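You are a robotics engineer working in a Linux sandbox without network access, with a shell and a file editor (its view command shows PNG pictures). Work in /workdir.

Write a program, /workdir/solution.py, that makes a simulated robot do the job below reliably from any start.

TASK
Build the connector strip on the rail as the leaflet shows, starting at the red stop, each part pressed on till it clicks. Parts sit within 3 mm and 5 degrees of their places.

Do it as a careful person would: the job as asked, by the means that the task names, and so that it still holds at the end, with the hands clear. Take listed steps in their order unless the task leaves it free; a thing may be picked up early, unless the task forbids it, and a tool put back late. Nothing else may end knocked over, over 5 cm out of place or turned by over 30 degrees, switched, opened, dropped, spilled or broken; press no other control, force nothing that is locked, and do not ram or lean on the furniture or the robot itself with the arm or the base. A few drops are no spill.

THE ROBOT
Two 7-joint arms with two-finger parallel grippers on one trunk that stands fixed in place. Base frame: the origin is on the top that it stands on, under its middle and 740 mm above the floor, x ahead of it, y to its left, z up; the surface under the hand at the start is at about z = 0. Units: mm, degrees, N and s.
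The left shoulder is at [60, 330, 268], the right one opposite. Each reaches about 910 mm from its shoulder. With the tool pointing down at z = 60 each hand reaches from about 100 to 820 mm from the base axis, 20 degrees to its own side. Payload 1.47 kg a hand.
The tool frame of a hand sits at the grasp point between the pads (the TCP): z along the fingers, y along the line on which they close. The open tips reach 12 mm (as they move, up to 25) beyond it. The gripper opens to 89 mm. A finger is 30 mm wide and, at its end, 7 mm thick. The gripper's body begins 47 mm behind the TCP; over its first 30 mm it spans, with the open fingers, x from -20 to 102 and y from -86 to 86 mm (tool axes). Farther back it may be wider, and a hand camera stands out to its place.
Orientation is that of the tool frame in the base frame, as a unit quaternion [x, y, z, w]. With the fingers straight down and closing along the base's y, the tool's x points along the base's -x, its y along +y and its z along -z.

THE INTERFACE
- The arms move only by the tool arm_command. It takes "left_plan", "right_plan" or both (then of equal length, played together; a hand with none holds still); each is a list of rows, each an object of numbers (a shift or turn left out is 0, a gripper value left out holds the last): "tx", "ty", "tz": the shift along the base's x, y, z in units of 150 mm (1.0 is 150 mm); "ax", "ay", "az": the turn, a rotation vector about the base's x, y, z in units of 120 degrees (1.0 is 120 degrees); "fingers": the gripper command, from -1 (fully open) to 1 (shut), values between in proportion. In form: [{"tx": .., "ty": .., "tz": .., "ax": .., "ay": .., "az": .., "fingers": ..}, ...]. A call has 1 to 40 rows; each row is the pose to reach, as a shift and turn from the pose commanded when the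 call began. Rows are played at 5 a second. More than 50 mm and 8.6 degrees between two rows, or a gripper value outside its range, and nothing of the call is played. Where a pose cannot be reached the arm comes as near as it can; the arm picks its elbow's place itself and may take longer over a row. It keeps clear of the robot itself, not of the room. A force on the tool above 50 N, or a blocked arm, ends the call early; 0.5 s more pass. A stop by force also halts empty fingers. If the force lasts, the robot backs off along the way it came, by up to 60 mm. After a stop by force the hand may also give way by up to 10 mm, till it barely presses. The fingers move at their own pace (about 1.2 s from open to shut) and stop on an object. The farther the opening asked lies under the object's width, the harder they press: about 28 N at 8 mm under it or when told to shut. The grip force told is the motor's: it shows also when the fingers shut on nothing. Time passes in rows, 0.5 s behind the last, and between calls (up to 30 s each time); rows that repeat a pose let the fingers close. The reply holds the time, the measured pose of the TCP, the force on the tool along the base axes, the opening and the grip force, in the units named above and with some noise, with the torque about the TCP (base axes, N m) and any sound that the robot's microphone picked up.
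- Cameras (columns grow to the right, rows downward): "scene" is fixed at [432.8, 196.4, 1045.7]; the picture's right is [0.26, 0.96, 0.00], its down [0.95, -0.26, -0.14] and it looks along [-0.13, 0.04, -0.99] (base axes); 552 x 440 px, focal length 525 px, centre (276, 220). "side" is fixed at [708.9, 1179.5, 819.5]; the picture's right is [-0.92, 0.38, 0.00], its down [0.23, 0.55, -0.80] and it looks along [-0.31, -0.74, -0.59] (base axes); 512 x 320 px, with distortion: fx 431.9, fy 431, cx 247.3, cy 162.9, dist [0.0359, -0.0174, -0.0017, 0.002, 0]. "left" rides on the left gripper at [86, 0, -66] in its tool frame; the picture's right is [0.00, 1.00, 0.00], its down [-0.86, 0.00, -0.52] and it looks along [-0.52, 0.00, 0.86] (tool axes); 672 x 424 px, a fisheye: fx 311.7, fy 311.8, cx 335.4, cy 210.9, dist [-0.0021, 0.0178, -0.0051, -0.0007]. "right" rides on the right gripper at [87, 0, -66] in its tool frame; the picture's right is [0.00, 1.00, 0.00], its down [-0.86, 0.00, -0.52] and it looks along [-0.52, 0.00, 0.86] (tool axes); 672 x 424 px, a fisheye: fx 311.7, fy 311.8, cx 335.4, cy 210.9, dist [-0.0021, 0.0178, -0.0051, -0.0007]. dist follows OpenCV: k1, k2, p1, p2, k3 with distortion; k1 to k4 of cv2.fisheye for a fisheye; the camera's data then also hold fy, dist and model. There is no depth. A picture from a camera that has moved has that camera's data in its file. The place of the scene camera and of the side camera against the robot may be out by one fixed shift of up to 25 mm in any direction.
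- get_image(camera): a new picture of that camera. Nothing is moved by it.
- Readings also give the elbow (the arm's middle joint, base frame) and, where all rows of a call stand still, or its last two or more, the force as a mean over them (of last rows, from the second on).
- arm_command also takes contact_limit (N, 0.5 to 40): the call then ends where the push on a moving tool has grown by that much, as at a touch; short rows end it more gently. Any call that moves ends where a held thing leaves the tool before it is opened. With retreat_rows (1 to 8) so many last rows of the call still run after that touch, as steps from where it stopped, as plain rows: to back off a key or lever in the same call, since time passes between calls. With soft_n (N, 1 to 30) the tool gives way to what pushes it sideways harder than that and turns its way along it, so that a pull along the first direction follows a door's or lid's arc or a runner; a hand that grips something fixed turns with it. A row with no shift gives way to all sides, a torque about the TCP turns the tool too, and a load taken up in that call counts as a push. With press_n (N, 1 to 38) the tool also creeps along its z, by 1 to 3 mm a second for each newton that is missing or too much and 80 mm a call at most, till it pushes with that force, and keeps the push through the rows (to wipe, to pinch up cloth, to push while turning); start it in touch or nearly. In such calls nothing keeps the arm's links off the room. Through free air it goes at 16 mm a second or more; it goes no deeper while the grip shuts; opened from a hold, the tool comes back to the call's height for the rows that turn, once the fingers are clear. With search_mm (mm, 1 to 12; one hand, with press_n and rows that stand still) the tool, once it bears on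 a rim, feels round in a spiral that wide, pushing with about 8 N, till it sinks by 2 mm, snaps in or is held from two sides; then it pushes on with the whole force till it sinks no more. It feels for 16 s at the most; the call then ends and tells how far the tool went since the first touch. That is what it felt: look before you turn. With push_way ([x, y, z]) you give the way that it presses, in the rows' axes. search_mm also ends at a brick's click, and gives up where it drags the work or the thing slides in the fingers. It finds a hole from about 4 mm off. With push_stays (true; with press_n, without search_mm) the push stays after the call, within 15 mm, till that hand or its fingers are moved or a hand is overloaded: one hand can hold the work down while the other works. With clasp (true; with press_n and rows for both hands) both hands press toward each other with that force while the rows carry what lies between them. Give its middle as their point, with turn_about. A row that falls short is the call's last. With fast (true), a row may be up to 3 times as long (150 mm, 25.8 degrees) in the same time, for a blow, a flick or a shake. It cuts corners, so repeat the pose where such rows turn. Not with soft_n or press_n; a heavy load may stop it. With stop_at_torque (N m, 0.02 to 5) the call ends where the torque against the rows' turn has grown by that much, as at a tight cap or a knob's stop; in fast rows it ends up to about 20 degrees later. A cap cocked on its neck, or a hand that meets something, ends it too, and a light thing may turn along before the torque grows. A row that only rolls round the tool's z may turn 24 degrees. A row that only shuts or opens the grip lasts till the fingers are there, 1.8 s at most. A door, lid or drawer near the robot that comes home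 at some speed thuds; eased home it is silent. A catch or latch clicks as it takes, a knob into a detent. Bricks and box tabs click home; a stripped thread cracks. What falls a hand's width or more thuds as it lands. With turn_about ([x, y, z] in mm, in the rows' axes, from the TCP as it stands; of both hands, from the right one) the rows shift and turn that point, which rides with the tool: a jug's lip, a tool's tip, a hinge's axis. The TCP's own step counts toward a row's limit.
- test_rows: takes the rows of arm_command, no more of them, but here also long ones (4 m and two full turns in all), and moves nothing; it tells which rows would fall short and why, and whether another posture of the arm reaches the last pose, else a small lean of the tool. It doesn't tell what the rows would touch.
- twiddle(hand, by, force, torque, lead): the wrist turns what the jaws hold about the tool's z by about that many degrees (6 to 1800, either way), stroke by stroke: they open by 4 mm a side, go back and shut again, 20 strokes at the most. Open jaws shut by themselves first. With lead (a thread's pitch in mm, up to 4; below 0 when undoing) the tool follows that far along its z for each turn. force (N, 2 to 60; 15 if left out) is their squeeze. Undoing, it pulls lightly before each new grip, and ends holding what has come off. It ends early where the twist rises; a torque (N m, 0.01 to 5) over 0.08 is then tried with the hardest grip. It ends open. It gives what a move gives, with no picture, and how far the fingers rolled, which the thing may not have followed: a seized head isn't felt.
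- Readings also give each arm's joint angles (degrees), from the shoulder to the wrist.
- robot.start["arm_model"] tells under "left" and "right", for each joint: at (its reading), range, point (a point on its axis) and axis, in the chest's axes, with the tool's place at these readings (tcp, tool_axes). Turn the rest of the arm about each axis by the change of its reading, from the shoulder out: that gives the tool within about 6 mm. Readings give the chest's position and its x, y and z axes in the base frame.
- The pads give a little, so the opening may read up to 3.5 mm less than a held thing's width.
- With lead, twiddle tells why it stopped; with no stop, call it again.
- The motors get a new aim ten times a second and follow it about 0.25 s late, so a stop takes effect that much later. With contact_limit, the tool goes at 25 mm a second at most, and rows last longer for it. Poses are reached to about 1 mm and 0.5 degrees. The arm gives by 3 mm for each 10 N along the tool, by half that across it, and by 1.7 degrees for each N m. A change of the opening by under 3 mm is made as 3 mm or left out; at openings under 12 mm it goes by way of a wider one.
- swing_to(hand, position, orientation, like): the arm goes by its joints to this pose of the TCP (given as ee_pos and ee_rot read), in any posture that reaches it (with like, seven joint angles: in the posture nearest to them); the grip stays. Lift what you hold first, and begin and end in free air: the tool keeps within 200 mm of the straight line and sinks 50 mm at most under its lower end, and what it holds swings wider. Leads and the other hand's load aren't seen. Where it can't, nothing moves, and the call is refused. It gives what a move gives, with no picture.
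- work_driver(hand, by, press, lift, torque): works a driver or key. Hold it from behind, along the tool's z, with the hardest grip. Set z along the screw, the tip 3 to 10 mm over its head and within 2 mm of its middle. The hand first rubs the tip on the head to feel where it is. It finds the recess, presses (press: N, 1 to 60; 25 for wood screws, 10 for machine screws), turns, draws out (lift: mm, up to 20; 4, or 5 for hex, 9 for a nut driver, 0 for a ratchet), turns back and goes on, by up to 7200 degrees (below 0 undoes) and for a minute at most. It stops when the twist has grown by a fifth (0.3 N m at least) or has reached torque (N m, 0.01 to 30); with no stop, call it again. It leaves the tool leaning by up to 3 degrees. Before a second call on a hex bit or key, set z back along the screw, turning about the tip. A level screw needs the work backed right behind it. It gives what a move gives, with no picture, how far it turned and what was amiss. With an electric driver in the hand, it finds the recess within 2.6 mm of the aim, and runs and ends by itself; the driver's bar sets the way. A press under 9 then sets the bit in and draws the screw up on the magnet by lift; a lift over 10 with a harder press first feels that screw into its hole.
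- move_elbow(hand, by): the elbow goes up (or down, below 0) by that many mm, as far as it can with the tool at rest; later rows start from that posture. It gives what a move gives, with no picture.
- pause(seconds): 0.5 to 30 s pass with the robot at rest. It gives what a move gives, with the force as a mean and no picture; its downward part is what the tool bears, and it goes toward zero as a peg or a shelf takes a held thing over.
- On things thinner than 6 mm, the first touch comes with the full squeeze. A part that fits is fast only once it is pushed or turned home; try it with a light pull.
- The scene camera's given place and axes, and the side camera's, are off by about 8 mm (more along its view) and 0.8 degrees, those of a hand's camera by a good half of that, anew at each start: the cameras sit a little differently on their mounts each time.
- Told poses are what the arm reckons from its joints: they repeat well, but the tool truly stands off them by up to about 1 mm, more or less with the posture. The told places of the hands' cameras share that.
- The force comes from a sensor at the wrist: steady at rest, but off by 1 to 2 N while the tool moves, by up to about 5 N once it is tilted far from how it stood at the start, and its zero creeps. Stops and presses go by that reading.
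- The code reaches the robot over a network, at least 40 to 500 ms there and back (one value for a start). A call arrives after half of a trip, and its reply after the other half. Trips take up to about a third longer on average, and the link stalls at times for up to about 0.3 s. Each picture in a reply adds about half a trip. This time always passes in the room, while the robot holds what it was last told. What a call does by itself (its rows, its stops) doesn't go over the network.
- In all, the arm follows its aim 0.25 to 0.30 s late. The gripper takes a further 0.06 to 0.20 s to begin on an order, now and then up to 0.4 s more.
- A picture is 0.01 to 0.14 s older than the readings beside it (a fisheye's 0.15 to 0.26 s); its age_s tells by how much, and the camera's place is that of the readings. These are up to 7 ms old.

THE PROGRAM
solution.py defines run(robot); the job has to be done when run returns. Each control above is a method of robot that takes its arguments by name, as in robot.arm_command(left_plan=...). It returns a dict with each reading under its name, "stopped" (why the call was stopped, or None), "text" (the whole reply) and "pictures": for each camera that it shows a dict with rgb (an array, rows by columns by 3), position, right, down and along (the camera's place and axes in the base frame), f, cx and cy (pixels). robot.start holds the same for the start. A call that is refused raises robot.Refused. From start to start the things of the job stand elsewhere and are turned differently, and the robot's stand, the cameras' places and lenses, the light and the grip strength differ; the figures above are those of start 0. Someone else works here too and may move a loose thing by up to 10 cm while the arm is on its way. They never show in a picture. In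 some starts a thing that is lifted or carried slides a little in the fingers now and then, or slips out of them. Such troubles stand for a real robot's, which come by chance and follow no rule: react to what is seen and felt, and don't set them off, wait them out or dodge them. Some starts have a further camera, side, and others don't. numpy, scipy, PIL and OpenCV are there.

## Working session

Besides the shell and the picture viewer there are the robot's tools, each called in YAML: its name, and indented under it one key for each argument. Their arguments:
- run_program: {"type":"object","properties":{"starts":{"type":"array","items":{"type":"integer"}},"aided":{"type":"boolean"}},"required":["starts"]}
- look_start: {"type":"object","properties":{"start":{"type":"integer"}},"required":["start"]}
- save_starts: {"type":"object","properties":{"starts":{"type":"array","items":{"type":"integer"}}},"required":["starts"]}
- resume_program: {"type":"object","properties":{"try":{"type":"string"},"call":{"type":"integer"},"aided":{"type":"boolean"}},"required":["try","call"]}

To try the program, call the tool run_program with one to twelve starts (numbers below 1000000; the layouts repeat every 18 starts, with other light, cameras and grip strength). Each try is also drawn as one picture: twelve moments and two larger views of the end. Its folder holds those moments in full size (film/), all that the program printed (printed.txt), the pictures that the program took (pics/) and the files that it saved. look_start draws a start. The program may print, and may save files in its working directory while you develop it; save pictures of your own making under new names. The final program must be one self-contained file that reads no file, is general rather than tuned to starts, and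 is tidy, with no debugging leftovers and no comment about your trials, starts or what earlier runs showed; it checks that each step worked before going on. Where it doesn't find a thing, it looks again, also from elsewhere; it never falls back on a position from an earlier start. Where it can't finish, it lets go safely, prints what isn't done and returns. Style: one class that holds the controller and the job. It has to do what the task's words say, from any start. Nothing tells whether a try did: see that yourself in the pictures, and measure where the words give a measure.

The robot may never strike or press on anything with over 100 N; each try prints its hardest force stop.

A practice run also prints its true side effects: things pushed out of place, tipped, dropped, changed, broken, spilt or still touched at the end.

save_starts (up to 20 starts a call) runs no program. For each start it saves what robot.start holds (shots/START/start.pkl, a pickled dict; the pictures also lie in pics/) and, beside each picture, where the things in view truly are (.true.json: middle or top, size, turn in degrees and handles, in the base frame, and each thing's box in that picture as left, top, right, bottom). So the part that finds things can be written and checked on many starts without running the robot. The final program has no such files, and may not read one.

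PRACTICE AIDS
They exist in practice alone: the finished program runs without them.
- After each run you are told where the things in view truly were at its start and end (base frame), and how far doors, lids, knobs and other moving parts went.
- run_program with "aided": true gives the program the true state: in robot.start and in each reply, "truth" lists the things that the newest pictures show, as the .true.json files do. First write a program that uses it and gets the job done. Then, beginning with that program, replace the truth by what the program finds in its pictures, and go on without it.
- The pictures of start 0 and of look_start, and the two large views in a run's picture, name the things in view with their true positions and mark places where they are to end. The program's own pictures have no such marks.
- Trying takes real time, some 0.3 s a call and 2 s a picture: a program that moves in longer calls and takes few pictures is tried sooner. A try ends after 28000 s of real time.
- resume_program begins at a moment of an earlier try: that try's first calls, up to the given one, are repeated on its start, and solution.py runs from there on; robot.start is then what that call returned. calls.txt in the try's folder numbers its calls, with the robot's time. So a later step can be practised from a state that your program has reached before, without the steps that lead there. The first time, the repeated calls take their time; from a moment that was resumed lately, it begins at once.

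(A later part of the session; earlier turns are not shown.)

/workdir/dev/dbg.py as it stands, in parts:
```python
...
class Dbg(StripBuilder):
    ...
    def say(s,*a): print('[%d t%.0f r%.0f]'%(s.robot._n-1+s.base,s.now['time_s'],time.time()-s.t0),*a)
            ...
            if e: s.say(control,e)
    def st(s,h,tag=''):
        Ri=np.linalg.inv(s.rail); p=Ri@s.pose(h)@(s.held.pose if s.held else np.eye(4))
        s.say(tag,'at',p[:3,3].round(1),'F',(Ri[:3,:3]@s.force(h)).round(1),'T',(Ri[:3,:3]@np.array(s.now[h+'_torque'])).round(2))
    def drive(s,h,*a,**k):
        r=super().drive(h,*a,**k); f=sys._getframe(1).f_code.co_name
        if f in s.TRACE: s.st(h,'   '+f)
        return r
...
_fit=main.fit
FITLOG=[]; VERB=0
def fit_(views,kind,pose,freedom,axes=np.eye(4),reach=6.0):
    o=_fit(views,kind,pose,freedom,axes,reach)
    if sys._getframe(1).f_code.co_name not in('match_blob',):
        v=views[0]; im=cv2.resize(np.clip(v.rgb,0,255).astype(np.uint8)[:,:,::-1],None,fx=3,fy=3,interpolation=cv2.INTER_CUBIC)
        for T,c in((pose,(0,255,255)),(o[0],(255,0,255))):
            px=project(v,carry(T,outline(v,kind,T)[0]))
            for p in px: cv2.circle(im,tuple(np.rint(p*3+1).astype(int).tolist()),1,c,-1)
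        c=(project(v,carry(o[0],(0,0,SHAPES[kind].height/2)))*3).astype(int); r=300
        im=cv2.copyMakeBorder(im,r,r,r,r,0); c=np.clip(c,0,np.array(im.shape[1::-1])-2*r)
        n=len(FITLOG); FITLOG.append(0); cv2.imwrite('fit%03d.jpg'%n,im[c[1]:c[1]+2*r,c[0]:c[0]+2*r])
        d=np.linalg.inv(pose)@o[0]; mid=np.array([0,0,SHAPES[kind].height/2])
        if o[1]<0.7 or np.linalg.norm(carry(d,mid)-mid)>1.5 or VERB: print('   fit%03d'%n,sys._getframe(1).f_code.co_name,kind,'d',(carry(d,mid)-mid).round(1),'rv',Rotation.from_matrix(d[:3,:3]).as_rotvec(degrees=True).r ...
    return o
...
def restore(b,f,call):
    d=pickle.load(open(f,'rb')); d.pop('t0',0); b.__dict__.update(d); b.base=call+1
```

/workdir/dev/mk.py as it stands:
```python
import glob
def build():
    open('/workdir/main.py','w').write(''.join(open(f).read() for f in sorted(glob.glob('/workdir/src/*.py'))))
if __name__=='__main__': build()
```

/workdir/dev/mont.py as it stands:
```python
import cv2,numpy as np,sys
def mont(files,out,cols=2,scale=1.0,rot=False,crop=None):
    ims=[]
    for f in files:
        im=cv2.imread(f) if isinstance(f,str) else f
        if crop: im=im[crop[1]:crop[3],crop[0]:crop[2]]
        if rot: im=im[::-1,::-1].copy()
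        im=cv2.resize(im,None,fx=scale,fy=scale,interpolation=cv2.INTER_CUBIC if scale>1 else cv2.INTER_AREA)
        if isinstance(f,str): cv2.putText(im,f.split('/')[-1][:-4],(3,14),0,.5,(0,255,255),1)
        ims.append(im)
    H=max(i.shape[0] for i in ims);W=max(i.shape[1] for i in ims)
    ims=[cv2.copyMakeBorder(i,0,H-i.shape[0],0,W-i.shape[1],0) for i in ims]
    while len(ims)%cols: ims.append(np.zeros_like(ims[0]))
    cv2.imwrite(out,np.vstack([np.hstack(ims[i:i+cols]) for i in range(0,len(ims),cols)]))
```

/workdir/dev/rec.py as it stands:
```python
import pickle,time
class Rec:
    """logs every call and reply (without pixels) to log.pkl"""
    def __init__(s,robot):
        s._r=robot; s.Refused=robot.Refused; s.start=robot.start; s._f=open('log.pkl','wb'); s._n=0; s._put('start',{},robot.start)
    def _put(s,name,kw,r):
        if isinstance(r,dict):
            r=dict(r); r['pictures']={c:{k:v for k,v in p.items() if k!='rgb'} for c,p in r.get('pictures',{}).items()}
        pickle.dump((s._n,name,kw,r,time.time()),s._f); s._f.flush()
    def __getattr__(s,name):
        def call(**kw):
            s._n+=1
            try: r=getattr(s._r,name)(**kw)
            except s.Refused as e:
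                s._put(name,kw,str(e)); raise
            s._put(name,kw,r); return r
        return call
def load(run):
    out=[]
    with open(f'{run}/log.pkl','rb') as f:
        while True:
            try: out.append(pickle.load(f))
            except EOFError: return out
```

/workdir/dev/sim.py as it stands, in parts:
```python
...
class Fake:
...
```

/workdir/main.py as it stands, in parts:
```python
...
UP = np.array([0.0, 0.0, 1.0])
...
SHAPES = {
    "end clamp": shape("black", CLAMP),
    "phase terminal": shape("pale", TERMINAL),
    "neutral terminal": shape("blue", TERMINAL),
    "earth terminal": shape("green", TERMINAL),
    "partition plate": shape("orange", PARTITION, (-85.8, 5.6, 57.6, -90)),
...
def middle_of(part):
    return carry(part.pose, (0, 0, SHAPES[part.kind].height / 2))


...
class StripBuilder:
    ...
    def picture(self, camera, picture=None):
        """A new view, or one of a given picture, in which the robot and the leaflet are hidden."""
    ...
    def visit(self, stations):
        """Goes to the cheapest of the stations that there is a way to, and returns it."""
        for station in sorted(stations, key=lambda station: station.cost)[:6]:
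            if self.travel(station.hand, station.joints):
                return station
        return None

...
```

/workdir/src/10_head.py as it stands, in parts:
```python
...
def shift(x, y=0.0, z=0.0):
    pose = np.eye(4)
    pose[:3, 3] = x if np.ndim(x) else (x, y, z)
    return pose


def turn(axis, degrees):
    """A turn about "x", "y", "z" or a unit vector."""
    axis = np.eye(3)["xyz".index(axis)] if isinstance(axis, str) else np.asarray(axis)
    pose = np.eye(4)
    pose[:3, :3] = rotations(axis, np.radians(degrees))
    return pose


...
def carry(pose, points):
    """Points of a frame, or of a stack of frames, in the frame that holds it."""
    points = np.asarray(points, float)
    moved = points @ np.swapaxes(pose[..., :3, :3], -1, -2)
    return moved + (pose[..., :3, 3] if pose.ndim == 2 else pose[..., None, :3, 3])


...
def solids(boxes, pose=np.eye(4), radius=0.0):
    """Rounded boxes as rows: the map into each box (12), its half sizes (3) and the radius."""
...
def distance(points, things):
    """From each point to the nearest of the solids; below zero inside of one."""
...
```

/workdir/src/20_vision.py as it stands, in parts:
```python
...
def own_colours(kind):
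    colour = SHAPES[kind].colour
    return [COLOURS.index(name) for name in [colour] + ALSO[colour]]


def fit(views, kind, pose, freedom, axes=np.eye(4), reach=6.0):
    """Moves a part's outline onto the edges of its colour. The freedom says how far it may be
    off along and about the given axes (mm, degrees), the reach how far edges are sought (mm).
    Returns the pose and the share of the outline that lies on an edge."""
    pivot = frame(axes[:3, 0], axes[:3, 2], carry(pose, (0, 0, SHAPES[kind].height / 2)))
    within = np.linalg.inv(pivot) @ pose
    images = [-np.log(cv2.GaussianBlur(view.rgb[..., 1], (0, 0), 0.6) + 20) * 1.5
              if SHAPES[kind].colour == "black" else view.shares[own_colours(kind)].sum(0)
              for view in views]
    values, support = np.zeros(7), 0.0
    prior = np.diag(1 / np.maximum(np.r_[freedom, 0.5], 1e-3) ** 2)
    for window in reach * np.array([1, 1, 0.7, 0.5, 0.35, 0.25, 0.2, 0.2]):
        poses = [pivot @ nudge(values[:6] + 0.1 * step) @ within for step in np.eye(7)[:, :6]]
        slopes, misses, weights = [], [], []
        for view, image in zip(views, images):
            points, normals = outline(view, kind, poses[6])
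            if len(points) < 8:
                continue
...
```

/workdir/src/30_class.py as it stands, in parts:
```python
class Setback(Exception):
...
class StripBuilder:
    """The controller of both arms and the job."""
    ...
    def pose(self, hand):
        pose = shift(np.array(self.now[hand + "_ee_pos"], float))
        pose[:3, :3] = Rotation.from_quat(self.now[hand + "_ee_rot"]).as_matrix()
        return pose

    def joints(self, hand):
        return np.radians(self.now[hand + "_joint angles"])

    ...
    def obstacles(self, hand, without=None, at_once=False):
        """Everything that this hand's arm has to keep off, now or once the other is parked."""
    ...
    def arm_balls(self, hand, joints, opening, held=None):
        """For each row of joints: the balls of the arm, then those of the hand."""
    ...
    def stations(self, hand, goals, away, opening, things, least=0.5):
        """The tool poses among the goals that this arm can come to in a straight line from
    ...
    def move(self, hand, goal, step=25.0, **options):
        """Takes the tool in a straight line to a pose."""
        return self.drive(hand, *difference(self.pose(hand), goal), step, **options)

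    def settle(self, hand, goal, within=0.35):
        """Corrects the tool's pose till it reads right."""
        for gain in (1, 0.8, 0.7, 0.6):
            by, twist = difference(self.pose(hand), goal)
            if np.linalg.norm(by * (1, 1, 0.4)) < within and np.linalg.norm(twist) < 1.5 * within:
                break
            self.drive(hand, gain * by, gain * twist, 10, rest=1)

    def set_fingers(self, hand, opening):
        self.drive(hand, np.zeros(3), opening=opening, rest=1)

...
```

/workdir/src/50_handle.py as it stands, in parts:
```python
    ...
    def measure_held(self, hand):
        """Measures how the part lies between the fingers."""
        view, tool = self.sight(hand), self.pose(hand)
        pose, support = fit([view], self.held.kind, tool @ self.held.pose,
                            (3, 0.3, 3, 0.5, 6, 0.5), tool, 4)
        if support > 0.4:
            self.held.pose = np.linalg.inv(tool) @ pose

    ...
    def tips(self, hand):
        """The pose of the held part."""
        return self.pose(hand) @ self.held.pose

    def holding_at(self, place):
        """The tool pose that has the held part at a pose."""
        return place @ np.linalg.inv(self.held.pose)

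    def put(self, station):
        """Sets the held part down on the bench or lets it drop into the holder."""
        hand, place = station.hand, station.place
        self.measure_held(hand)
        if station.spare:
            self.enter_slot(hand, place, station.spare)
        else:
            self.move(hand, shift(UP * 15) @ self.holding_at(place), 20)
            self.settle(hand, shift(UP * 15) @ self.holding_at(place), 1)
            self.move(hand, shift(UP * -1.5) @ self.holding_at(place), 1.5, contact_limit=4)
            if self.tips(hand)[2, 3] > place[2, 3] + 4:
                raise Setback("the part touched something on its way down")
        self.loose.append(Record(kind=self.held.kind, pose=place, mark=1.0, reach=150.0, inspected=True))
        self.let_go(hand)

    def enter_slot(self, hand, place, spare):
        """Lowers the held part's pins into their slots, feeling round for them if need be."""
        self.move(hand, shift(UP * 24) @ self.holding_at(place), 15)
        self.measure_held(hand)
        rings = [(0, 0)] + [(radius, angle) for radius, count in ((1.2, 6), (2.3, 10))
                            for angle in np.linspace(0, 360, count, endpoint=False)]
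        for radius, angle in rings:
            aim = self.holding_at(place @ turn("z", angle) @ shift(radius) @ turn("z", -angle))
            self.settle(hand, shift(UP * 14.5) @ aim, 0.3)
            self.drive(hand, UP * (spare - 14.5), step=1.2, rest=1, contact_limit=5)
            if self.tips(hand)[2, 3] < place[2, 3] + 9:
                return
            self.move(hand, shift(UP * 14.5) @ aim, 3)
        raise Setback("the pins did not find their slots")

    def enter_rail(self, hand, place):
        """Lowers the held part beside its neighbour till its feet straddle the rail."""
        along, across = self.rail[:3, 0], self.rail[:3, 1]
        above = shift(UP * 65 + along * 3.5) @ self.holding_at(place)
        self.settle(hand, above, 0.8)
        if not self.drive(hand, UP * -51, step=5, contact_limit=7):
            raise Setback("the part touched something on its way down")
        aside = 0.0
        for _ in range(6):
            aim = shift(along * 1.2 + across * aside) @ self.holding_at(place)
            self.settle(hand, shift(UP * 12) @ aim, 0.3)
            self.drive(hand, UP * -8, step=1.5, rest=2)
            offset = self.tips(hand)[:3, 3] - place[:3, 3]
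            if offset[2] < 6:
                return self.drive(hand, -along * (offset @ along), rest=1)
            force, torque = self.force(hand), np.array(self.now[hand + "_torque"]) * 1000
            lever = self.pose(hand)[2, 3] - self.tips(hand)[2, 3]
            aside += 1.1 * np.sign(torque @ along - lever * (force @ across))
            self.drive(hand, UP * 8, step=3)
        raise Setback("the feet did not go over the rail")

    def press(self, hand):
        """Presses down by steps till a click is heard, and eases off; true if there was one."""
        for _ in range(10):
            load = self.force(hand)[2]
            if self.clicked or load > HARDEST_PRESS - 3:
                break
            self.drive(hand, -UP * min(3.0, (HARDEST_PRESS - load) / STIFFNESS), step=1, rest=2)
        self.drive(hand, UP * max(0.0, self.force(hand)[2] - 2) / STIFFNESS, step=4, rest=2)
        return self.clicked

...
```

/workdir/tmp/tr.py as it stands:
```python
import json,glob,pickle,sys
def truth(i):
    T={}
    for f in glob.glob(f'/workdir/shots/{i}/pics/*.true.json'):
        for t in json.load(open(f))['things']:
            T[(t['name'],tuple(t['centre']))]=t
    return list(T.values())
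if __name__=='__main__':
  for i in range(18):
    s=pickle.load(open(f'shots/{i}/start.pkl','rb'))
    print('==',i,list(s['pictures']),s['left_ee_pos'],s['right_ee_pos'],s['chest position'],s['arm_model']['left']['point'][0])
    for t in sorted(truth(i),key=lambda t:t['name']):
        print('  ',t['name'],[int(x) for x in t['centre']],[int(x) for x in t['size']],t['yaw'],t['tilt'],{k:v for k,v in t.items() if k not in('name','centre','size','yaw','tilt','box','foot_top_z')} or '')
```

run_program:
  starts: [0]

```text
start 0: the program crashed; ended at 197 s after 118 calls; force stops 0; side effects: ts block is still touched; picture: runs/014_start0/film.png
truly, at the start (base frame, mm): end clamp middle [547.0, 443.0, 6.0], turned -18.0 degrees; phase terminal middle [315.0, 421.0, 8.0], turned -83.0 degrees; phase terminal middle [124.0, 246.0, 8.0], turned 131.0 degrees; phase terminal middle [417.0, 328.0, 8.0], turned -120.0 degrees; partition plate middle [267.0, 65.0, 34.0], turned -135.0 degrees; neutral terminal middle [248.0, 342.0, 8.0], turned -89.0 degrees; neutral terminal middle [481.0, 515.0, 8.0], turned -56.0 degrees; earth terminal middle [444.0, 235.0, 8.0], turned -60.0 degrees; earth terminal middle [69.0, 109.0, 8.0], turned 131.0 degrees; end clamp middle [386.0, 136.0, 6.0], turned 95.0 degrees; plug-in bridge middle [334.0, 183.0, 4.0], turned 126.0 degrees; plug-in bridge middle [310.0, -3.0, 4.0], turned 170.0 degrees; marker tag middle [82.0, -161.0, 6.0], turned 165.0 degrees; leaflet middle [578.0, 59.0, 133.0], turned -134.0 degrees
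truly, at the end (base frame, mm): end clamp middle [547.0, 443.0, 6.0], turned -18.0 degrees; phase terminal middle [315.0, 421.0, 8.0], turned -83.0 degrees; phase terminal middle [124.0, 246.0, 8.0], turned 131.0 degrees; phase terminal middle [648.0, 356.0, 30.0], turned 92.0 degrees; partition plate middle [267.0, 65.0, 34.0], turned -135.0 degrees; neutral terminal middle [248.0, 342.0, 8.0], turned -89.0 degrees; neutral terminal middle [481.0, 515.0, 8.0], turned -56.0 degrees; earth terminal middle [444.0, 235.0, 8.0], turned -60.0 degrees; earth terminal middle [69.0, 109.0, 8.0], turned 131.0 degrees; end clamp middle [324.0, 261.0, 41.0], turned -135.0 degrees; plug-in bridge middle [334.0, 183.0, 4.0], turned 126.0 degrees; plug-in bridge middle [310.0, -3.0, 4.0], turned 170.0 degrees; marker tag middle [82.0, -161.0, 6.0], turned 165.0 degrees; leaflet middle [578.0, 59.0, 133.0], turned -134.0 degrees
it002 <genexpr> red bridge d [-2.  -2.7 -0.6] rv [ 10.2   0.5 -10.3] sup 0.78
   fit003 <genexpr> red bridge d [-0.9 -3.3 -0.8] rv [13.3  0.7 10.4] sup 0.78
   fit004 <genexpr> red bridge d [-1.8 -2.9  0.5] rv [-10.1   0.9  -7. ] sup 0.77
[46 t79 r71] inspected red bridge [333.3 182.7   3.8] n [ 0.04 -0.01  1.  ]
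[46 t79 r72] STEP 0 end clamp stand left 15>75 [386. 137.   6.] [336. 539.   0.]
[66 t114 r109] STEP 0 end clamp seat left 0>0 [336. 539.  22.] [324. 261.  17.]
   fit011 measure_held end clamp d [-0.1  1.5 -1.6] rv [1.5 0.  0. ] sup 0.97
[86 t144 r146]    enter_rail at [-60.3  -0.4  31.1] F [-0.4  0.3 -0.4] T [-0.03 -0.07  0.  ]
[91 t151 r160]    enter_rail at [-62.2   0.4  21.9] F [6.9 0.7 2.8] T [ 0.05 -0.33 -0.17]
[92 t153 r162]    enter_rail at [-62.3   0.3  21.6] F [10.9  2.2  3.6] T [ 0.1  -0.4  -0.16]
[93 t155 r166]    press at [-62.4   0.2  18.8] F [10.8  1.6  4.5] T [ 0.06 -0.45 -0.18]
[94 t156 r169]    press at [-62.3   0.2  17.9] F [13.7 -2.5 11.9] T [-0.04 -0.37 -0.14]
[95 t158 r173]    press at [-62.4   0.3  17.7] F [15.5 -5.7 19.6] T [-0.17 -0.34 -0.15]
[96 t160 r177] arm_command ['heard: snap']
[96 t160 r177]    press at [-62.2   0.1  16.7] F [14.7 -6.4 22.7] T [-0.23 -0.42  0.  ]
[97 t162 r181]    press at [-62.1   0.1  16.7] F [11.3 -0.1  5.2] T [ 0.08 -0.43 -0.06]
[99 t166 r186] STEP 1 phase terminal stand left 15>75 [417. 330.   8.] [648. 356.   0.]
   fit013 measure_loose phase terminal d [0.7 0.  1.7] rv [-0. -0.  0.] sup 0.82
   fit016 measure_held phase terminal d [-0.1  2.4  1.1] rv [ 0.9 -0.1  0. ] sup 0.29
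Traceback (most recent call last):
  File "solution.py", line 5, in run
    while b.done<13: b.advance()
                     ~~~~~~~~~^^
  File "/workdir/main.py", line 1618, in advance
    return self.carry_out(part, options)
           ~~~~~~~~~~~~~~^^^^^^^^^^^^^^^
  File "/workdir/dev/dbg.py", line 31, in carry_out
    return super().carry_out(part,options)
           ~~~~~~~~~~~~~~~~~^^^^^^^^^^^^^^
  File "/workdir/main.py", line 1585, in carry_out
    return self.put(put) if put.target.then else self.fasten(put)
           ~~~~~~~~^^^^^
  File "/workdir/main.py", line 1510, in put
    raise Setback("the part touched something on its way down")
main.Setback: the part touched something on its way down
```

```bash
cd /workdir && cat > dev/lg.py <<'E'
import sys; sys.path[:0]=['/workdir/dev']
from rec import load
import numpy as np,glob
run=glob.glob('/workdir/runs/%03d_*'%int(sys.argv[1]) if '_' not in sys.argv[1] else '/workdir/runs/'+sys.argv[1])[0]
L=load(run); base=0
calls=open(run+'/calls.txt').read().split('\n'); tot=len([c for c in calls if c[:1].isdigit()]); base=tot-(len(L)-1)
a,b=int(sys.argv[2]),int(sys.argv[3]); h=sys.argv[4]
for n,name,kw,r,t in L:
    k=n-1+base
    if not a<=k<=b: continue
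    if isinstance(r,str): print(k,name,'REFUSED',r[:200]); continue
    if name=='get_image': print(k,name); continue
    rows=kw.get(h+'_plan'); d=''
    if rows: q=rows[-1]; d='%d rows %s %s'%(len(rows),np.round([q['tx']*150,q['ty']*150,q['tz']*150],1),{k:v for k,v in kw.items() if 'plan' not in k})
    e=[l[:90] for l in r['text'].split('\n') if not l.startswith(('left_','right_','chest','time_s'))]
    print(k,name[:5],d,r[h+'_ee_pos'],r[h+'_wrist_force'],r[h+'_opening'],e or '')
E
python dev/lg.py 14 100 118 left; cat > dev/fm.py <<'E'
import sys; sys.path[:0]=['/workdir/dev']
from mont import mont
import glob
run=glob.glob('/workdir/runs/%03d_*'%int(sys.argv[1]) if '_' not in sys.argv[1] else '/workdir/runs/'+sys.argv[1])[0]
F=[run+'/fit%03d.jpg'%int(i) for i in sys.argv[2:]]
mont(F,'/workdir/tmp/a.png',min(4,len(F)),0.6)
E
python dev/fm.py 14 8 9 10 11 12 15 16 7
```

```text
100 arm_c 2 rows [0. 0. 0.] {} [319.5, 255.4, 145.8] [0.2, 0.0, -0.1] 66.5 ["left joints allow a turn about the tool's z of: [290.0, -160.0]"]
101 swing  [417.9, 331.3, 101.3] [0.2, 0.1, 0.0] 66.5 
102 pause  [417.9, 331.3, 101.4] [0.1, 0.1, 0.1] 66.5 
103 get_image
104 arm_c 2 rows [ -0.6  -1.8 -37.2] {} [416.5, 329.7, 64.2] [-0.2, 0.2, 0.1] 66.5 ["left joints allow a turn about the tool's z of: [80.0, -270.0]"]
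105 pause  [416.7, 329.6, 64.7] [0.0, 0.2, 0.3] 66.5 
106 get_image
107 arm_c 2 rows [ 0.6 -0.4 -0.5] {} [417.7, 329.3, 63.6] [-0.1, -0.1, 0.1] 66.5 ["left joints allow a turn about the tool's z of: [90.0, -270.0]"]
108 arm_c 9 rows [ -0.4  -0.1 -36.9] {'contact_limit': 6} [417.4, 328.7, 27.4] [0.1, 0.2, 0.5] 66.5 ["left joints allow a turn about the tool's z of: [90.0, -250.0]"]
109 arm_c 2 rows [0. 0. 0.] {} [417.4, 328.5, 27.6] [0.2, 0.0, 0.6] 54.1 ["left joints allow a turn about the tool's z of: [90.0, -250.0]"]
110 arm_c 7 rows [ 0.  0. 75.] {} [416.7, 329.0, 101.8] [0.0, 0.5, -0.2] 54.1 ["left joints allow a turn about the tool's z of: [80.0, -330.0]"]
111 pause  [417.0, 328.9, 102.0] [0.2, 0.3, -0.2] 54.1 
112 get_image
113 swing  [647.6, 375.2, 98.5] [0.0, -0.8, -0.7] 54.1 
114 pause  [647.4, 374.9, 98.7] [-0.1, -0.8, -0.6] 54.1 
115 get_image
116 arm_c 3 rows [  0.3   0.7 -58.7] {} [647.0, 375.9, 40.3] [-0.1, -0.7, -0.7] 54.1 ["left joints allow a turn about the tool's z of: [40.0, -310.0]"]
117 arm_c 12 rows [  0.7  -0.3 -16.8] {'contact_limit': 4} [647.8, 375.5, 29.7] [0.1, -1.3, 0.1] 54.1 ["left joints allow a turn about the tool's z of: [40.0, -310.0]", 'stopped in row 10 (left hand): the force on the tool changed by as much as was asked; the ']
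```

View /workdir/tmp/a.png

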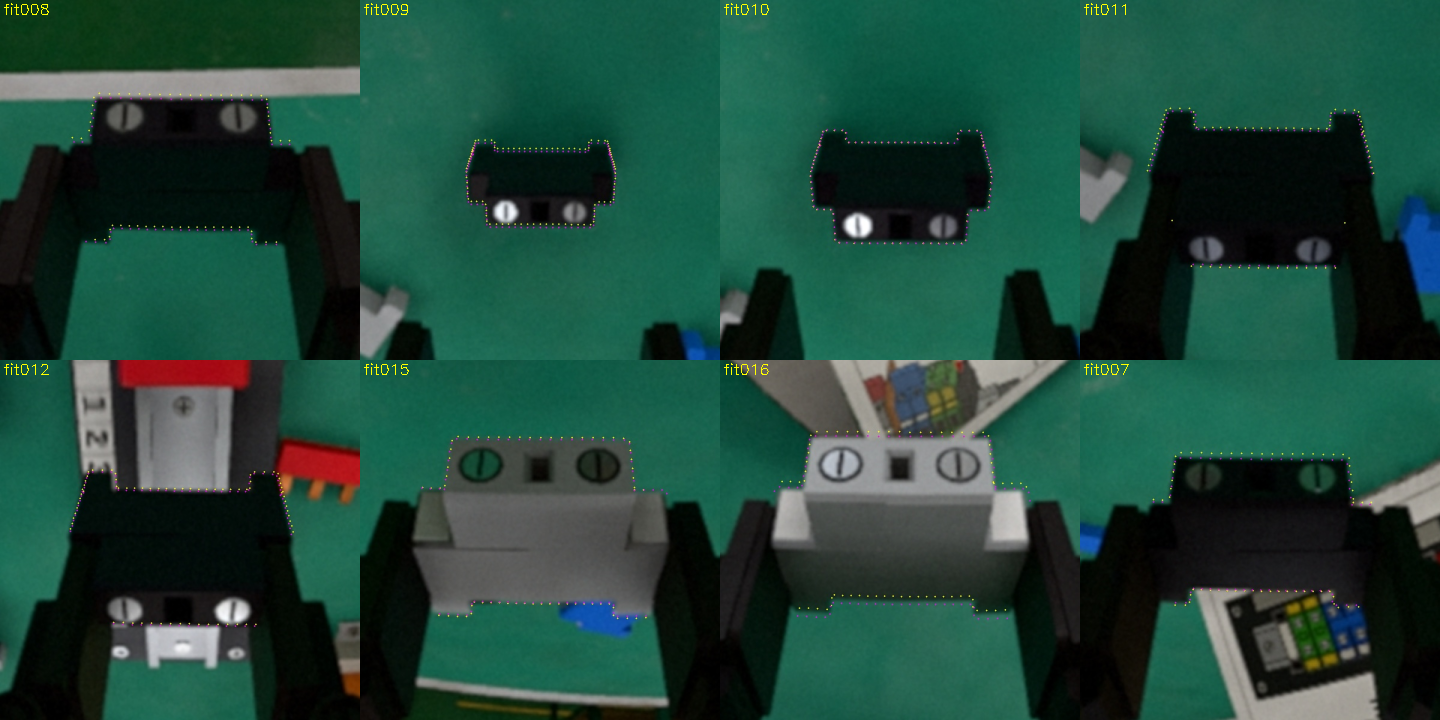

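```bash
cd /workdir && python - <<'E'
p='src/20_vision.py'; s=open(p).read()
s=s.replace("""    images = [-np.log(cv2.GaussianBlur(view.rgb[..., 1], (0, 0), 0.6) + 20) * 1.5
              if SHAPES[kind].colour == "black" else view.shares[own_colours(kind)].sum(0)
              for view in views]
""","""    images = [likeness(view, kind) for view in views]
""")
s=s.replace('''def fit(views''','''def likeness(view, kind):
    """A picture that falls off across the outline of a part of this kind."""
    if SHAPES[kind].colour == "black":
        return -1.5 * np.log(cv2.GaussianBlur(view.rgb[..., 1], (0, 0), 0.6) + 20)
    return 0.7 * view.shares[own_colours(kind)].sum(0) + 0.5 * (1 - view.shares[0])


def fit(views''')
open(p,'w').write(s)

p='src/50_handle.py'; s=open(p).read()
old=s[s.index("            self.move(hand, shift(UP * 15) @ self.holding_at(place), 20)"):s.index("        self.loose.append(Record(kind=self.held.kind, pose=place")]
new='''            self.move(hand, shift(UP * 25) @ self.holding_at(place), 20)
            if not self.move(hand, shift(UP * 4) @ self.holding_at(place), 5, rest=1, contact_limit=6):
                raise Setback("the part touched something on its way down")
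            free = self.force(hand)[2]
            for by in (3.5, 1.2, 1.2, 1.2, 1.2):
                self.drive(hand, -UP * by, step=2, rest=1)
                if self.force(hand)[2] > free + 1:
                    break
'''
s=s.replace(old,new)
old=s[s.index("    def enter_slot("):s.index("    def press(")]
new='''    def enter_slot(self, hand, place, spare):
        """Lowers the held part's pins into their slots, feeling round for them if need be."""
        self.move(hand, shift(UP * 24) @ self.holding_at(place), 15)
        self.measure_held(hand)
        rings = [(0, 0)] + [(radius, angle) for radius, count in ((1.2, 6), (2.3, 10))
                            for angle in np.linspace(0, 360, count, endpoint=False)]
        for radius, angle in rings:
            aim = self.holding_at(place @ turn("z", angle) @ shift(radius) @ turn("z", -angle))
            self.settle(hand, shift(UP * 14.5) @ aim, 0.3)
            free = self.force(hand)[2]
            for _ in range(3):
                height = self.tips(hand)[2, 3] - place[2, 3]
                self.drive(hand, -UP * min(height - spare, 4.5 if height > 13 else 2.5), step=1.5, rest=1)
                if self.force(hand)[2] > free + 4:
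                    break
            if self.tips(hand)[2, 3] < place[2, 3] + 8.5:
                return
            self.drive(hand, UP * 5, step=3)
        raise Setback("the pins did not find their slots")

    def enter_rail(self, hand, place):
        """Lowers the held part beside its neighbour till its feet straddle the rail, and
        slides it up to the neighbour."""
        along, across = self.rail[:3, 0], self.rail[:3, 1]
        self.settle(hand, shift(UP * 65 + along * 3.5) @ self.holding_at(place), 0.8)
        if not self.drive(hand, UP * -51, step=5, contact_limit=7):
            raise Setback("the part touched something on its way down")
        aside, free = 0.0, self.force(hand)
        for _ in range(6):
            self.settle(hand, shift(UP * 12 + along * 3 + across * aside) @ self.holding_at(place), 0.3)
            self.drive(hand, UP * -7.5, step=1.5, rest=2)
            if self.tips(hand)[2, 3] < place[2, 3] + 6.3:
                break
            force, torque = self.force(hand) - free, np.array(self.now[hand + "_torque"]) * 1000
            lever = self.pose(hand)[2, 3] - self.tips(hand)[2, 3]
            aside += 1.1 * np.sign(torque @ along - lever * (force @ across))
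            self.drive(hand, UP * 7.5, step=3)
        else:
            raise Setback("the feet did not go over the rail")
        for by in (1.8, 1, 1, 1, 1, 1):
            self.drive(hand, -along * by, step=1, rest=1)
            if (self.force(hand) - free) @ along > 1.2:
                break

'''
s=s.replace(old,new)
open(p,'w').write(s)

p='dev/dbg.py'; s=open(p).read()
s=s.replace("""        if o[1]<0.7 or np.linalg.norm(carry(d,mid)-mid)>1.5 or VERB: print('   fit%03d'%n,""","""        err=''
        if TRUTH:
            m=carry(o[0],mid); t=min(TRUTH,key=lambda t:np.linalg.norm(np.array(t['centre'])-m)); err='err %s was %s'%((o[0][:3,:3].T@(m-t['centre'])).round(1),(o[0][:3,:3].T@(carry(pose,mid)-t['centre'])).round(1))
        if sys._getframe(1).f_code.co_name[0]!='<' and (o[1]<0.7 or np.linalg.norm(carry(d,mid)-mid)>1.5 or VERB or err): print('   fit%03d'%n,err,""")
s=s.replace("FITLOG=[]; VERB=0","FITLOG=[]; VERB=0; TRUTH=[]")
s=s.replace("""    def st(s,h,tag=''):""","""    def picture(s,camera,picture=None):
        if picture is None:
            r=s.robot.get_image(camera=camera); picture=r['pictures'][camera]; TRUTH[:]=r.get('truth') or []
        return super().picture(camera,picture)
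    def st(s,h,tag=''):""")
open(p,'w').write(s)
E
python dev/mk.py
```

```text
(no output)
```

run_program:
  starts: [0]
  aided: true

```text
start 0: the program crashed; ended at 107 s after 65 calls; force stops 0; side effects: ts clamp is still touched; picture: runs/015_start0/film.png
truly, at the start (base frame, mm): end clamp middle [547.0, 443.0, 6.0], turned -18.0 degrees; phase terminal middle [315.0, 421.0, 8.0], turned -83.0 degrees; phase terminal middle [124.0, 246.0, 8.0], turned 131.0 degrees; phase terminal middle [417.0, 328.0, 8.0], turned -120.0 degrees; partition plate middle [267.0, 65.0, 34.0], turned -135.0 degrees; neutral terminal middle [248.0, 342.0, 8.0], turned -89.0 degrees; neutral terminal middle [481.0, 515.0, 8.0], turned -56.0 degrees; earth terminal middle [444.0, 235.0, 8.0], turned -60.0 degrees; earth terminal middle [69.0, 109.0, 8.0], turned 131.0 degrees; end clamp middle [386.0, 136.0, 6.0], turned 95.0 degrees; plug-in bridge middle [334.0, 183.0, 4.0], turned 126.0 degrees; plug-in bridge middle [310.0, -3.0, 4.0], turned 170.0 degrees; marker tag middle [82.0, -161.0, 6.0], turned 165.0 degrees; leaflet middle [578.0, 59.0, 133.0], turned -134.0 degrees
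truly, at the end (base frame, mm): end clamp middle [547.0, 443.0, 6.0], turned -18.0 degrees; phase terminal middle [315.0, 421.0, 8.0], turned -83.0 degrees; phase terminal middle [124.0, 246.0, 8.0], turned 131.0 degrees; phase terminal middle [417.0, 328.0, 8.0], turned -120.0 degrees; partition plate middle [267.0, 65.0, 34.0], turned -135.0 degrees; neutral terminal middle [248.0, 342.0, 8.0], turned -89.0 degrees; neutral terminal middle [481.0, 515.0, 8.0], turned -56.0 degrees; earth terminal middle [444.0, 235.0, 8.0], turned -60.0 degrees; earth terminal middle [69.0, 109.0, 8.0], turned 131.0 degrees; end clamp middle [336.0, 539.0, 32.0], turned -47.0 degrees; plug-in bridge middle [334.0, 183.0, 4.0], turned 126.0 degrees; plug-in bridge middle [310.0, -3.0, 4.0], turned 170.0 degrees; marker tag middle [82.0, -161.0, 6.0], turned 165.0 degrees
6 r62]    blue bridge [310.  -2.   4.] u [ 0.17  0.98 -0.  ] mark 0.86 reach 355
[36 t56 r62]    earth terminal [ 68.9 109.1   7.5] u [-0.66  0.75 -0.  ] mark 0.90 reach 368
[36 t56 r62]    marker tag [  82.8 -160.8    5.5] u [ 0.97 -0.25  0.  ] mark 0.94 reach 425
[36 t56 r62]    phase terminal [122.8 247.    7.5] u [-0.66  0.75 -0.  ] mark 0.93 reach 391
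[36 t56 r62]    phase terminal [314.3 423.9   7.5] u [ 0.13 -0.99 -0.  ] mark 0.94 reach 497
[36 t56 r62]    red bridge [333.3 183.3   4. ] u [ 0.81  0.58 -0.  ] mark 0.88 reach 377
[36 t56 r62]    earth terminal [444.6 234.9   7.5] u [ 0.51 -0.86  0.  ] mark 0.82 reach 399
[36 t56 r62]    phase terminal [417.2 330.    7.5] u [-0.49 -0.87  0.  ] mark 0.87 reach 435
[36 t56 r62]    end clamp [545.9 442.9   6. ] u [ 0.95 -0.3  -0.  ] mark 0.78 reach 366
[36 t56 r62]    neutral terminal [480.1 515.5   7.5] u [ 0.55 -0.84  0.  ] mark 0.91 reach 390
[36 t56 r62] []
[46 t75 r82] inspected red bridge [333.4 182.6   3.7] n [ 0.03 -0.    1.  ]
[46 t75 r83] STEP 0 end clamp stand left 15>75 [386. 136.   6.] [336. 539.   0.]
   fit005 err [ 0.5 -0.   0.5] was [ 0.1 -0.   0.3] measure_loose end clamp d [ 0.4 -0.   0.2] rv [-0.  -0.2  0. ] sup 0.97
   fit006 err [ 0.4 -0.   0.4] was [ 0.5 -0.   0.5] measure_loose end clamp d [-0.1 -0.  -0.1] rv [-0. -0.  0.] sup 1.00
   fit007 err [ 0.3 -0.1 -0.2] was [0.4 0.4 0.7] measure_held end clamp d [-0.1 -0.5 -0.9] rv [-2.1 -0.1 -0.1] sup 0.88
   fit008 err [ 0.5  0.2 -1.1] was [0.6 0.2 0.4] measure_held end clamp d [-0.1  0.  -1.5] rv [ 1.7 -0.1  0.1] sup 0.92
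Traceback (most recent call last):
  File "solution.py", line 5, in run
    while b.done<13: b.advance()
                     ~~~~~~~~~^^
  File "/workdir/main.py", line 1634, in advance
    return self.carry_out(part, options)
           ~~~~~~~~~~~~~~^^^^^^^^^^^^^^^
  File "/workdir/dev/dbg.py", line 35, in carry_out
    return super().carry_out(part,options)
           ~~~~~~~~~~~~~~~~~^^^^^^^^^^^^^^
  File "/workdir/main.py", line 1601, in carry_out
    return self.put(put) if put.target.then else self.fasten(put)
           ~~~~~~~~^^^^^
  File "/workdir/main.py", line 1513, in put
    raise Setback("the part touched something on its way down")
main.Setback: the part touched something on its way down
```

```bash
cd /workdir && python dev/lg.py 15 58 66 left; python - <<'E'
import sys; sys.path[:0]=['/workdir/dev']
from rec import load
L=load('/workdir/runs/015_start0')
for n,name,kw,r,t in L[-3:]:
    if name!='get_image': print(r['text'][:900]); print([t for t in r.get('truth',[]) if 'clamp' in t['name']])
E
ls runs/015_start0/film | tail -3
```

```text
58 get_image
59 swing  [374.3, 317.6, 127.9] [0.0, 0.1, 0.3] 49.9 
60 swing  [349.9, 524.5, 95.7] [-0.4, -0.4, 0.6] 49.9 
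61 pause  [350.1, 524.1, 95.6] [-0.1, -0.8, 0.7] 49.9 
62 get_image
63 arm_c 3 rows [  1.1  -1.2 -47.7] {} [351.8, 522.7, 47.6] [-0.1, -0.9, 1.0] 49.9 ["left joints allow a turn about the tool's z of: [340.0, -90.0]"]
64 arm_c 6 rows [ -0.6   0.2 -20.7] {'contact_limit': 6} [351.0, 522.3, 31.4] [0.0, -0.2, 0.6] 49.9 ["left joints allow a turn about the tool's z of: [350.0, -80.0]", 'stopped in row 6 (left hand): the force on the tool changed by as much as was asked; the c']
time_s: 104.6
left_ee_pos: [351.8, 522.7, 47.6]
left_ee_rot: [0.315, 0.731, 0.241, -0.555]
left_wrist_force: [-0.1, -0.9, 1.0]
left_torque: [-0.09, -0.15, -0.08]
left_opening: 49.9
left_gripper_force: 27.9
left_joint angles: [33.8, 45.5, -37.3, 121.8, -28.0, 75.8, 147.4]
left_elbow: [275.9, 224.0, 443.7]
right_ee_pos: [264.0, -275.3, 379.7]
right_ee_rot: [0.426, 0.905, 0.001, 0.0]
right_wrist_force: [0.0, -0.2, 0.1]
right_torque: [0.03, 0.0, 0.0]
right_opening: 88.8
right_gripper_force: 0.1
right_joint angles: [14.7, -50.2, 0.1, 131.1, 0.1, 98.9, -114.8]
right_elbow: [-125.0, -378.2, 495.9]
left joints allow a turn about the tool's z of: [340.0, -90.0]
chest position: [0.1, 0.1, 268.1]
chest axes: [[1.0, 0.0, 0.0], [0.0, 1.0, 0.0], [0.0, 0.0, 1.0]]
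[{'name': 'end clamp', 'centre': [547.0, 443.0, 6.0], 'size': [12.0, 50.0, 45.0], 'yaw': -18.0, 'tilt': 90, 'foot_top_z': [0.0, 12.0]}, {'name': 'end clamp', 'centre': [336.0, 539.0, 48.0], 'size': [12.0, 50.0, 45.0], 'yaw': -47.0, 'tilt': 2, 'foot_top_z': [25.0, 71.0]}]
time_s: 106.6
left_ee_pos: [351.0, 522.3, 31.4]
left_ee_rot: [0.314, 0.731, 0.241, -0.556]
left_wrist_force: [0.0, -0.2, 0.6]
left_torque: [-0.07, -0.1, -0.01]
left_opening: 49.9
left_gripper_force: 27.3
left_joint angles: [33.0, 48.0, -36.2, 121.0, -27.1, 74.4, 148.1]
left_elbow: [282.9, 222.0, 432.9]
right_ee_pos: [264.1, -275.3, 379.7]
right_ee_rot: [0.426, 0.905, 0.001, 0.0]
right_wrist_force: [0.0, -0.1, -0.1]
right_torque: [0.02, 0.01, 0.0]
right_opening: 88.8
right_gripper_force: 0.0
right_joint angles: [14.7, -50.1, 0.1, 131.1, 0.1, 98.9, -114.8]
right_elbow: [-125.0, -378.2, 495.9]
left joints allow a turn about the tool's z of: [350.0, -80.0]
chest position: [0.1, 0.1, 268.1]
chest axes: [[1.0, 0.0, 0.0], [0.0, 1.0, 0.0], [0.0, 0.0, 1.0]]
stopped in row 6 (left hand): the force on the tool changed by as much as was asked; the commanded pose now lies on the row's line, as far al
[{'name': 'end clamp', 'centre': [547.0, 443.0, 6.0], 'size': [12.0, 50.0, 45.0], 'yaw': -18.0, 'tilt': 90, 'foot_top_z': [0.0, 12.0]}, {'name': 'end clamp', 'centre': [336.0, 539.0, 32.0], 'size': [12.0, 50.0, 45.0], 'yaw': -47.0, 'tilt': 2, 'foot_top_z': [9.0, 54.0]}]
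09_93s.png
10_99s.png
11_107s.png
```

View /workdir/runs/015_start0/film.png

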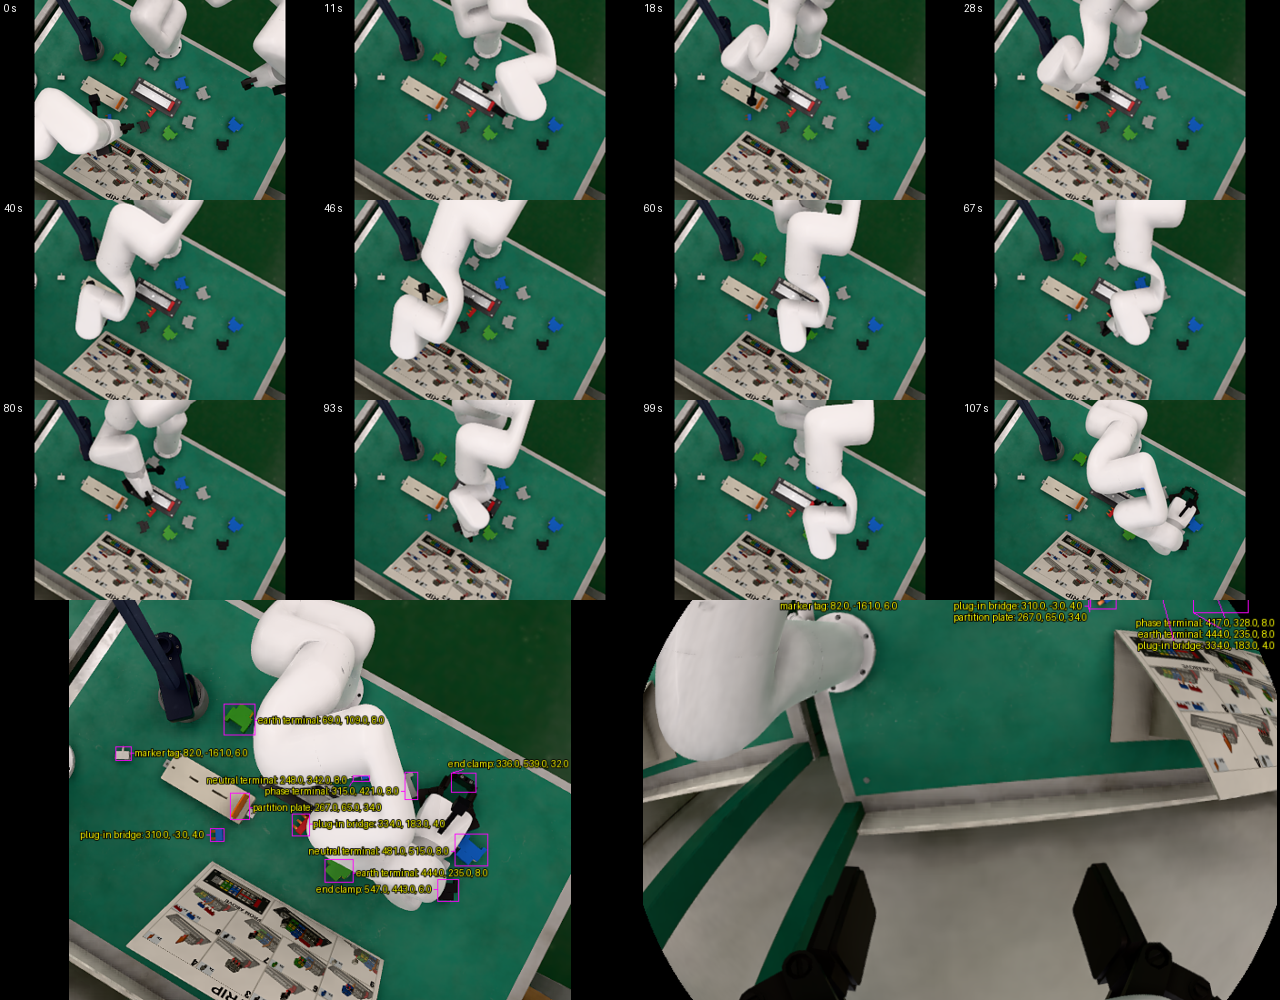

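```bash
cd /workdir && python dev/lg.py 14 60 66 left; python - <<'E'
import sys; sys.path[:0]=['/workdir/dev']
from sim import *
from rec import load
for run,st in(('015_start0','046'),('014_start0','099')):
    L=load('/workdir/runs/'+run); b=StripBuilder(Fake(0)); b.__dict__.update(pickle.load(open(f'/workdir/runs/{run}/state_{st}.pkl','rb')))
    b.now=L[-1][3]; h='left'
    B=b.arm_balls(h,b.joints(h),50)[0]
    print('bench',(B[:,2]-B[:,3])[10:34].round())
    for p in b.loose:
        d=distance(B[:,:3],solids(SHAPES[p.kind].boxes,p.pose))-B[:,3]
        if d.min()<30: print(p.kind,middle_of(p).round(),d.min().round(),d.argmin(),carry(np.linalg.inv(b.pose(h)),middle_of(p)).round())
E
```

```text
60 swing  [350.2, 524.1, 95.7] [-0.6, -0.9, 0.7] 49.9 
61 pause  [350.4, 523.8, 95.5] [-0.4, -0.8, 0.6] 49.9 
62 get_image
63 arm_c 3 rows [  0.2  -0.1 -56.5] {} [351.1, 523.8, 39.0] [0.0, -0.6, 0.9] 49.9 ["left joints allow a turn about the tool's z of: [340.0, -90.0]"]
64 arm_c 12 rows [ -0.5  -0.1 -16.5] {'contact_limit': 4} [351.1, 523.6, 27.7] [0.3, -0.4, 0.8] 49.9 ["left joints allow a turn about the tool's z of: [350.0, -80.0]", 'stopped in row 10 (left hand): the force on the tool changed by as much as was asked; the ']
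65 arm_c 2 rows [0. 0. 0.] {} [350.4, 523.6, 27.9] [0.4, -0.4, 2.1] 62.3 ["left joints allow a turn about the tool's z of: [350.0, -80.0]"]
66 arm_c 5 rows [ 0.  0. 75.] {} [350.0, 523.9, 103.4] [0.2, -0.5, 0.8] 62.3 ["left joints allow a turn about the tool's z of: [330.0, -90.0]"]
bench [372. 335. 290. 250. 215. 193. 139. 107.  78.  44.  35.  26.  20.  20.  23.  21.  24.  26.  26.  26.  26. 108. 103.  90.]
phase terminal [314. 424.   7.] 14.0 92 [-35. -94. -38.]
neutral terminal [480. 515.   8.] 19.0 63 [-48.  89. -84.]
bench [270. 266. 249. 218. 171. 111.  63. 102.  76.  46.  36.  27.  21.  20.  23.  21.  23.  25.  25.  24.  24. 107. 103.  90.]
end clamp [546. 443.   6.] 26.0 63 [-42. 100. -61.]
```

```bash
cd /workdir && cat > solution.py <<'E'
import sys; sys.path.insert(0,'/workdir/dev')
from dbg import *
def run(robot):
    b=Dbg(robot); restore(b,'/workdir/runs/015_start0/state_046.pkl',46); h='left'
    b.set_fingers(h,30)
    for tilt,roll in ((90,0),(80,0),(70,0),(90,45),(90,-45),(90,90),(90,-90),(75,45),(75,-45)):
        G=[shift(x,y,130)@turn('z',yaw)@turn('y',180-tilt)@turn('z',180+roll)@turn('z',r) for x,y in((450,680),(520,660),(400,700)) for yaw in range(0,360,30) for r in (0,)]
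        G=[g if (g@turn('z',-roll))[2,0]>0 else g@turn('z',180) for g in G]
        S=b.stations(h,[shift(0,0,-60+12*(abs(roll)>50))@g for g in G],UP*45,30,b.obstacles(h))
        if not b.visit(S): b.say('none',tilt,roll,len(S)); continue
        for k in range(40):
            f0=b.force(h)[2]; z=b.pose(h)[2,3]
            ok=b.drive(h,-UP*(30 if k==0 else 2.5),step=4,rest=1,**({'contact_limit':4} if k==0 else {}))
            if b.force(h)[2]>f0+1.5 or b.pose(h)[2,3]<12 or 'leant' in b.now['text']: break
        T=b.pose(h); b.say(tilt,roll,'z %.1f'%T[2,3],'up in tool',T[2,:3].round(3),'F',T[:3,:3].T@b.force(h),'Tq',T[:3,:3].T@np.array(b.now[h+'_torque']))
        b.drive(h,UP*80)
E
```

```text
(no output)
```

resume_program:
  try: "015_start0"
  call: 46

```text
start 0: the program ran to its end; ended at 348 s after 189 calls; force stops 0; side effects: none; picture: runs/016_start0/film.png
truly, at the start (base frame, mm): end clamp middle [547.0, 443.0, 6.0], turned -18.0 degrees; phase terminal middle [315.0, 421.0, 8.0], turned -83.0 degrees; phase terminal middle [124.0, 246.0, 8.0], turned 131.0 degrees; phase terminal middle [417.0, 328.0, 8.0], turned -120.0 degrees; partition plate middle [267.0, 65.0, 34.0], turned -135.0 degrees; neutral terminal middle [248.0, 342.0, 8.0], turned -89.0 degrees; neutral terminal middle [481.0, 515.0, 8.0], turned -56.0 degrees; earth terminal middle [444.0, 235.0, 8.0], turned -60.0 degrees; earth terminal middle [69.0, 109.0, 8.0], turned 131.0 degrees; end clamp middle [386.0, 136.0, 6.0], turned 95.0 degrees; plug-in bridge middle [334.0, 183.0, 4.0], turned 126.0 degrees; plug-in bridge middle [310.0, -3.0, 4.0], turned 170.0 degrees; marker tag middle [82.0, -161.0, 6.0], turned 165.0 degrees; leaflet middle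 [578.0, 59.0, 133.0], turned -134.0 degrees
truly, at the end (base frame, mm): end clamp middle [547.0, 443.0, 6.0], turned -18.0 degrees; phase terminal middle [315.0, 421.0, 8.0], turned -83.0 degrees; phase terminal middle [124.0, 246.0, 8.0], turned 131.0 degrees; phase terminal middle [417.0, 328.0, 8.0], turned -120.0 degrees; partition plate middle [267.0, 65.0, 34.0], turned -135.0 degrees; neutral terminal middle [248.0, 342.0, 8.0], turned -89.0 degrees; neutral terminal middle [481.0, 515.0, 8.0], turned -56.0 degrees; earth terminal middle [444.0, 235.0, 8.0], turned -60.0 degrees; earth terminal middle [69.0, 109.0, 8.0], turned 131.0 degrees; end clamp middle [386.0, 136.0, 6.0], turned 95.0 degrees; plug-in bridge middle [334.0, 183.0, 4.0], turned 126.0 degrees; plug-in bridge middle [310.0, -3.0, 4.0], turned 170.0 degrees; marker tag middle [82.0, -161.0, 6.0], turned 165.0 degrees
[65 t108 r26] 90 0 z 54.7 up in tool [ 1. -0. -0.] F [ 5.4  -2.27  1.1 ] Tq [-0.2  -0.46  0.06]
[87 t137 r50] 80 0 z 39.3 up in tool [ 0.98 -0.   -0.18] F [ 6.57 -2.6   0.29] Tq [-0.28 -0.55  0.17]
[115 t174 r79] 70 0 z 23.3 up in tool [ 0.94  0.   -0.35] F [ 3.14 -0.92 -0.74] Tq [-0.11 -0.34 -0.05]
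[132 t197 r98] 90 45 z 50.4 up in tool [ 0.71 -0.7   0.  ] F [ 1.84 -3.26 -0.02] Tq [-0.26 -0.17 -0.1 ]
[150 t224 r120] 90 -45 z 50.7 up in tool [ 0.71  0.71 -0.  ] F [1.05 1.07 0.22] Tq [ 0.06 -0.09  0.07]
[167 t250 r141] 90 90 z 65.6 up in tool [-0. -1. -0.] F [-1.72 -4.2   0.15] Tq [-0.32  0.14  0.04]
[186 t277 r162] 90 -90 z 65.7 up in tool [-0.    1.   -0.01] F [-0.12  2.5   0.38] Tq [ 0.14 -0.01 -0.02]
[210 t311 r189] 75 45 z 36.6 up in tool [ 0.68 -0.68 -0.26] F [ 1.24 -4.74 -0.86] Tq [-0.36 -0.09 -0.09]
[234 t346 r217] 75 -45 z 36.4 up in tool [ 0.68  0.68 -0.27] F [2.26 4.92 0.33] Tq [ 0.27 -0.18  0.1 ]
```

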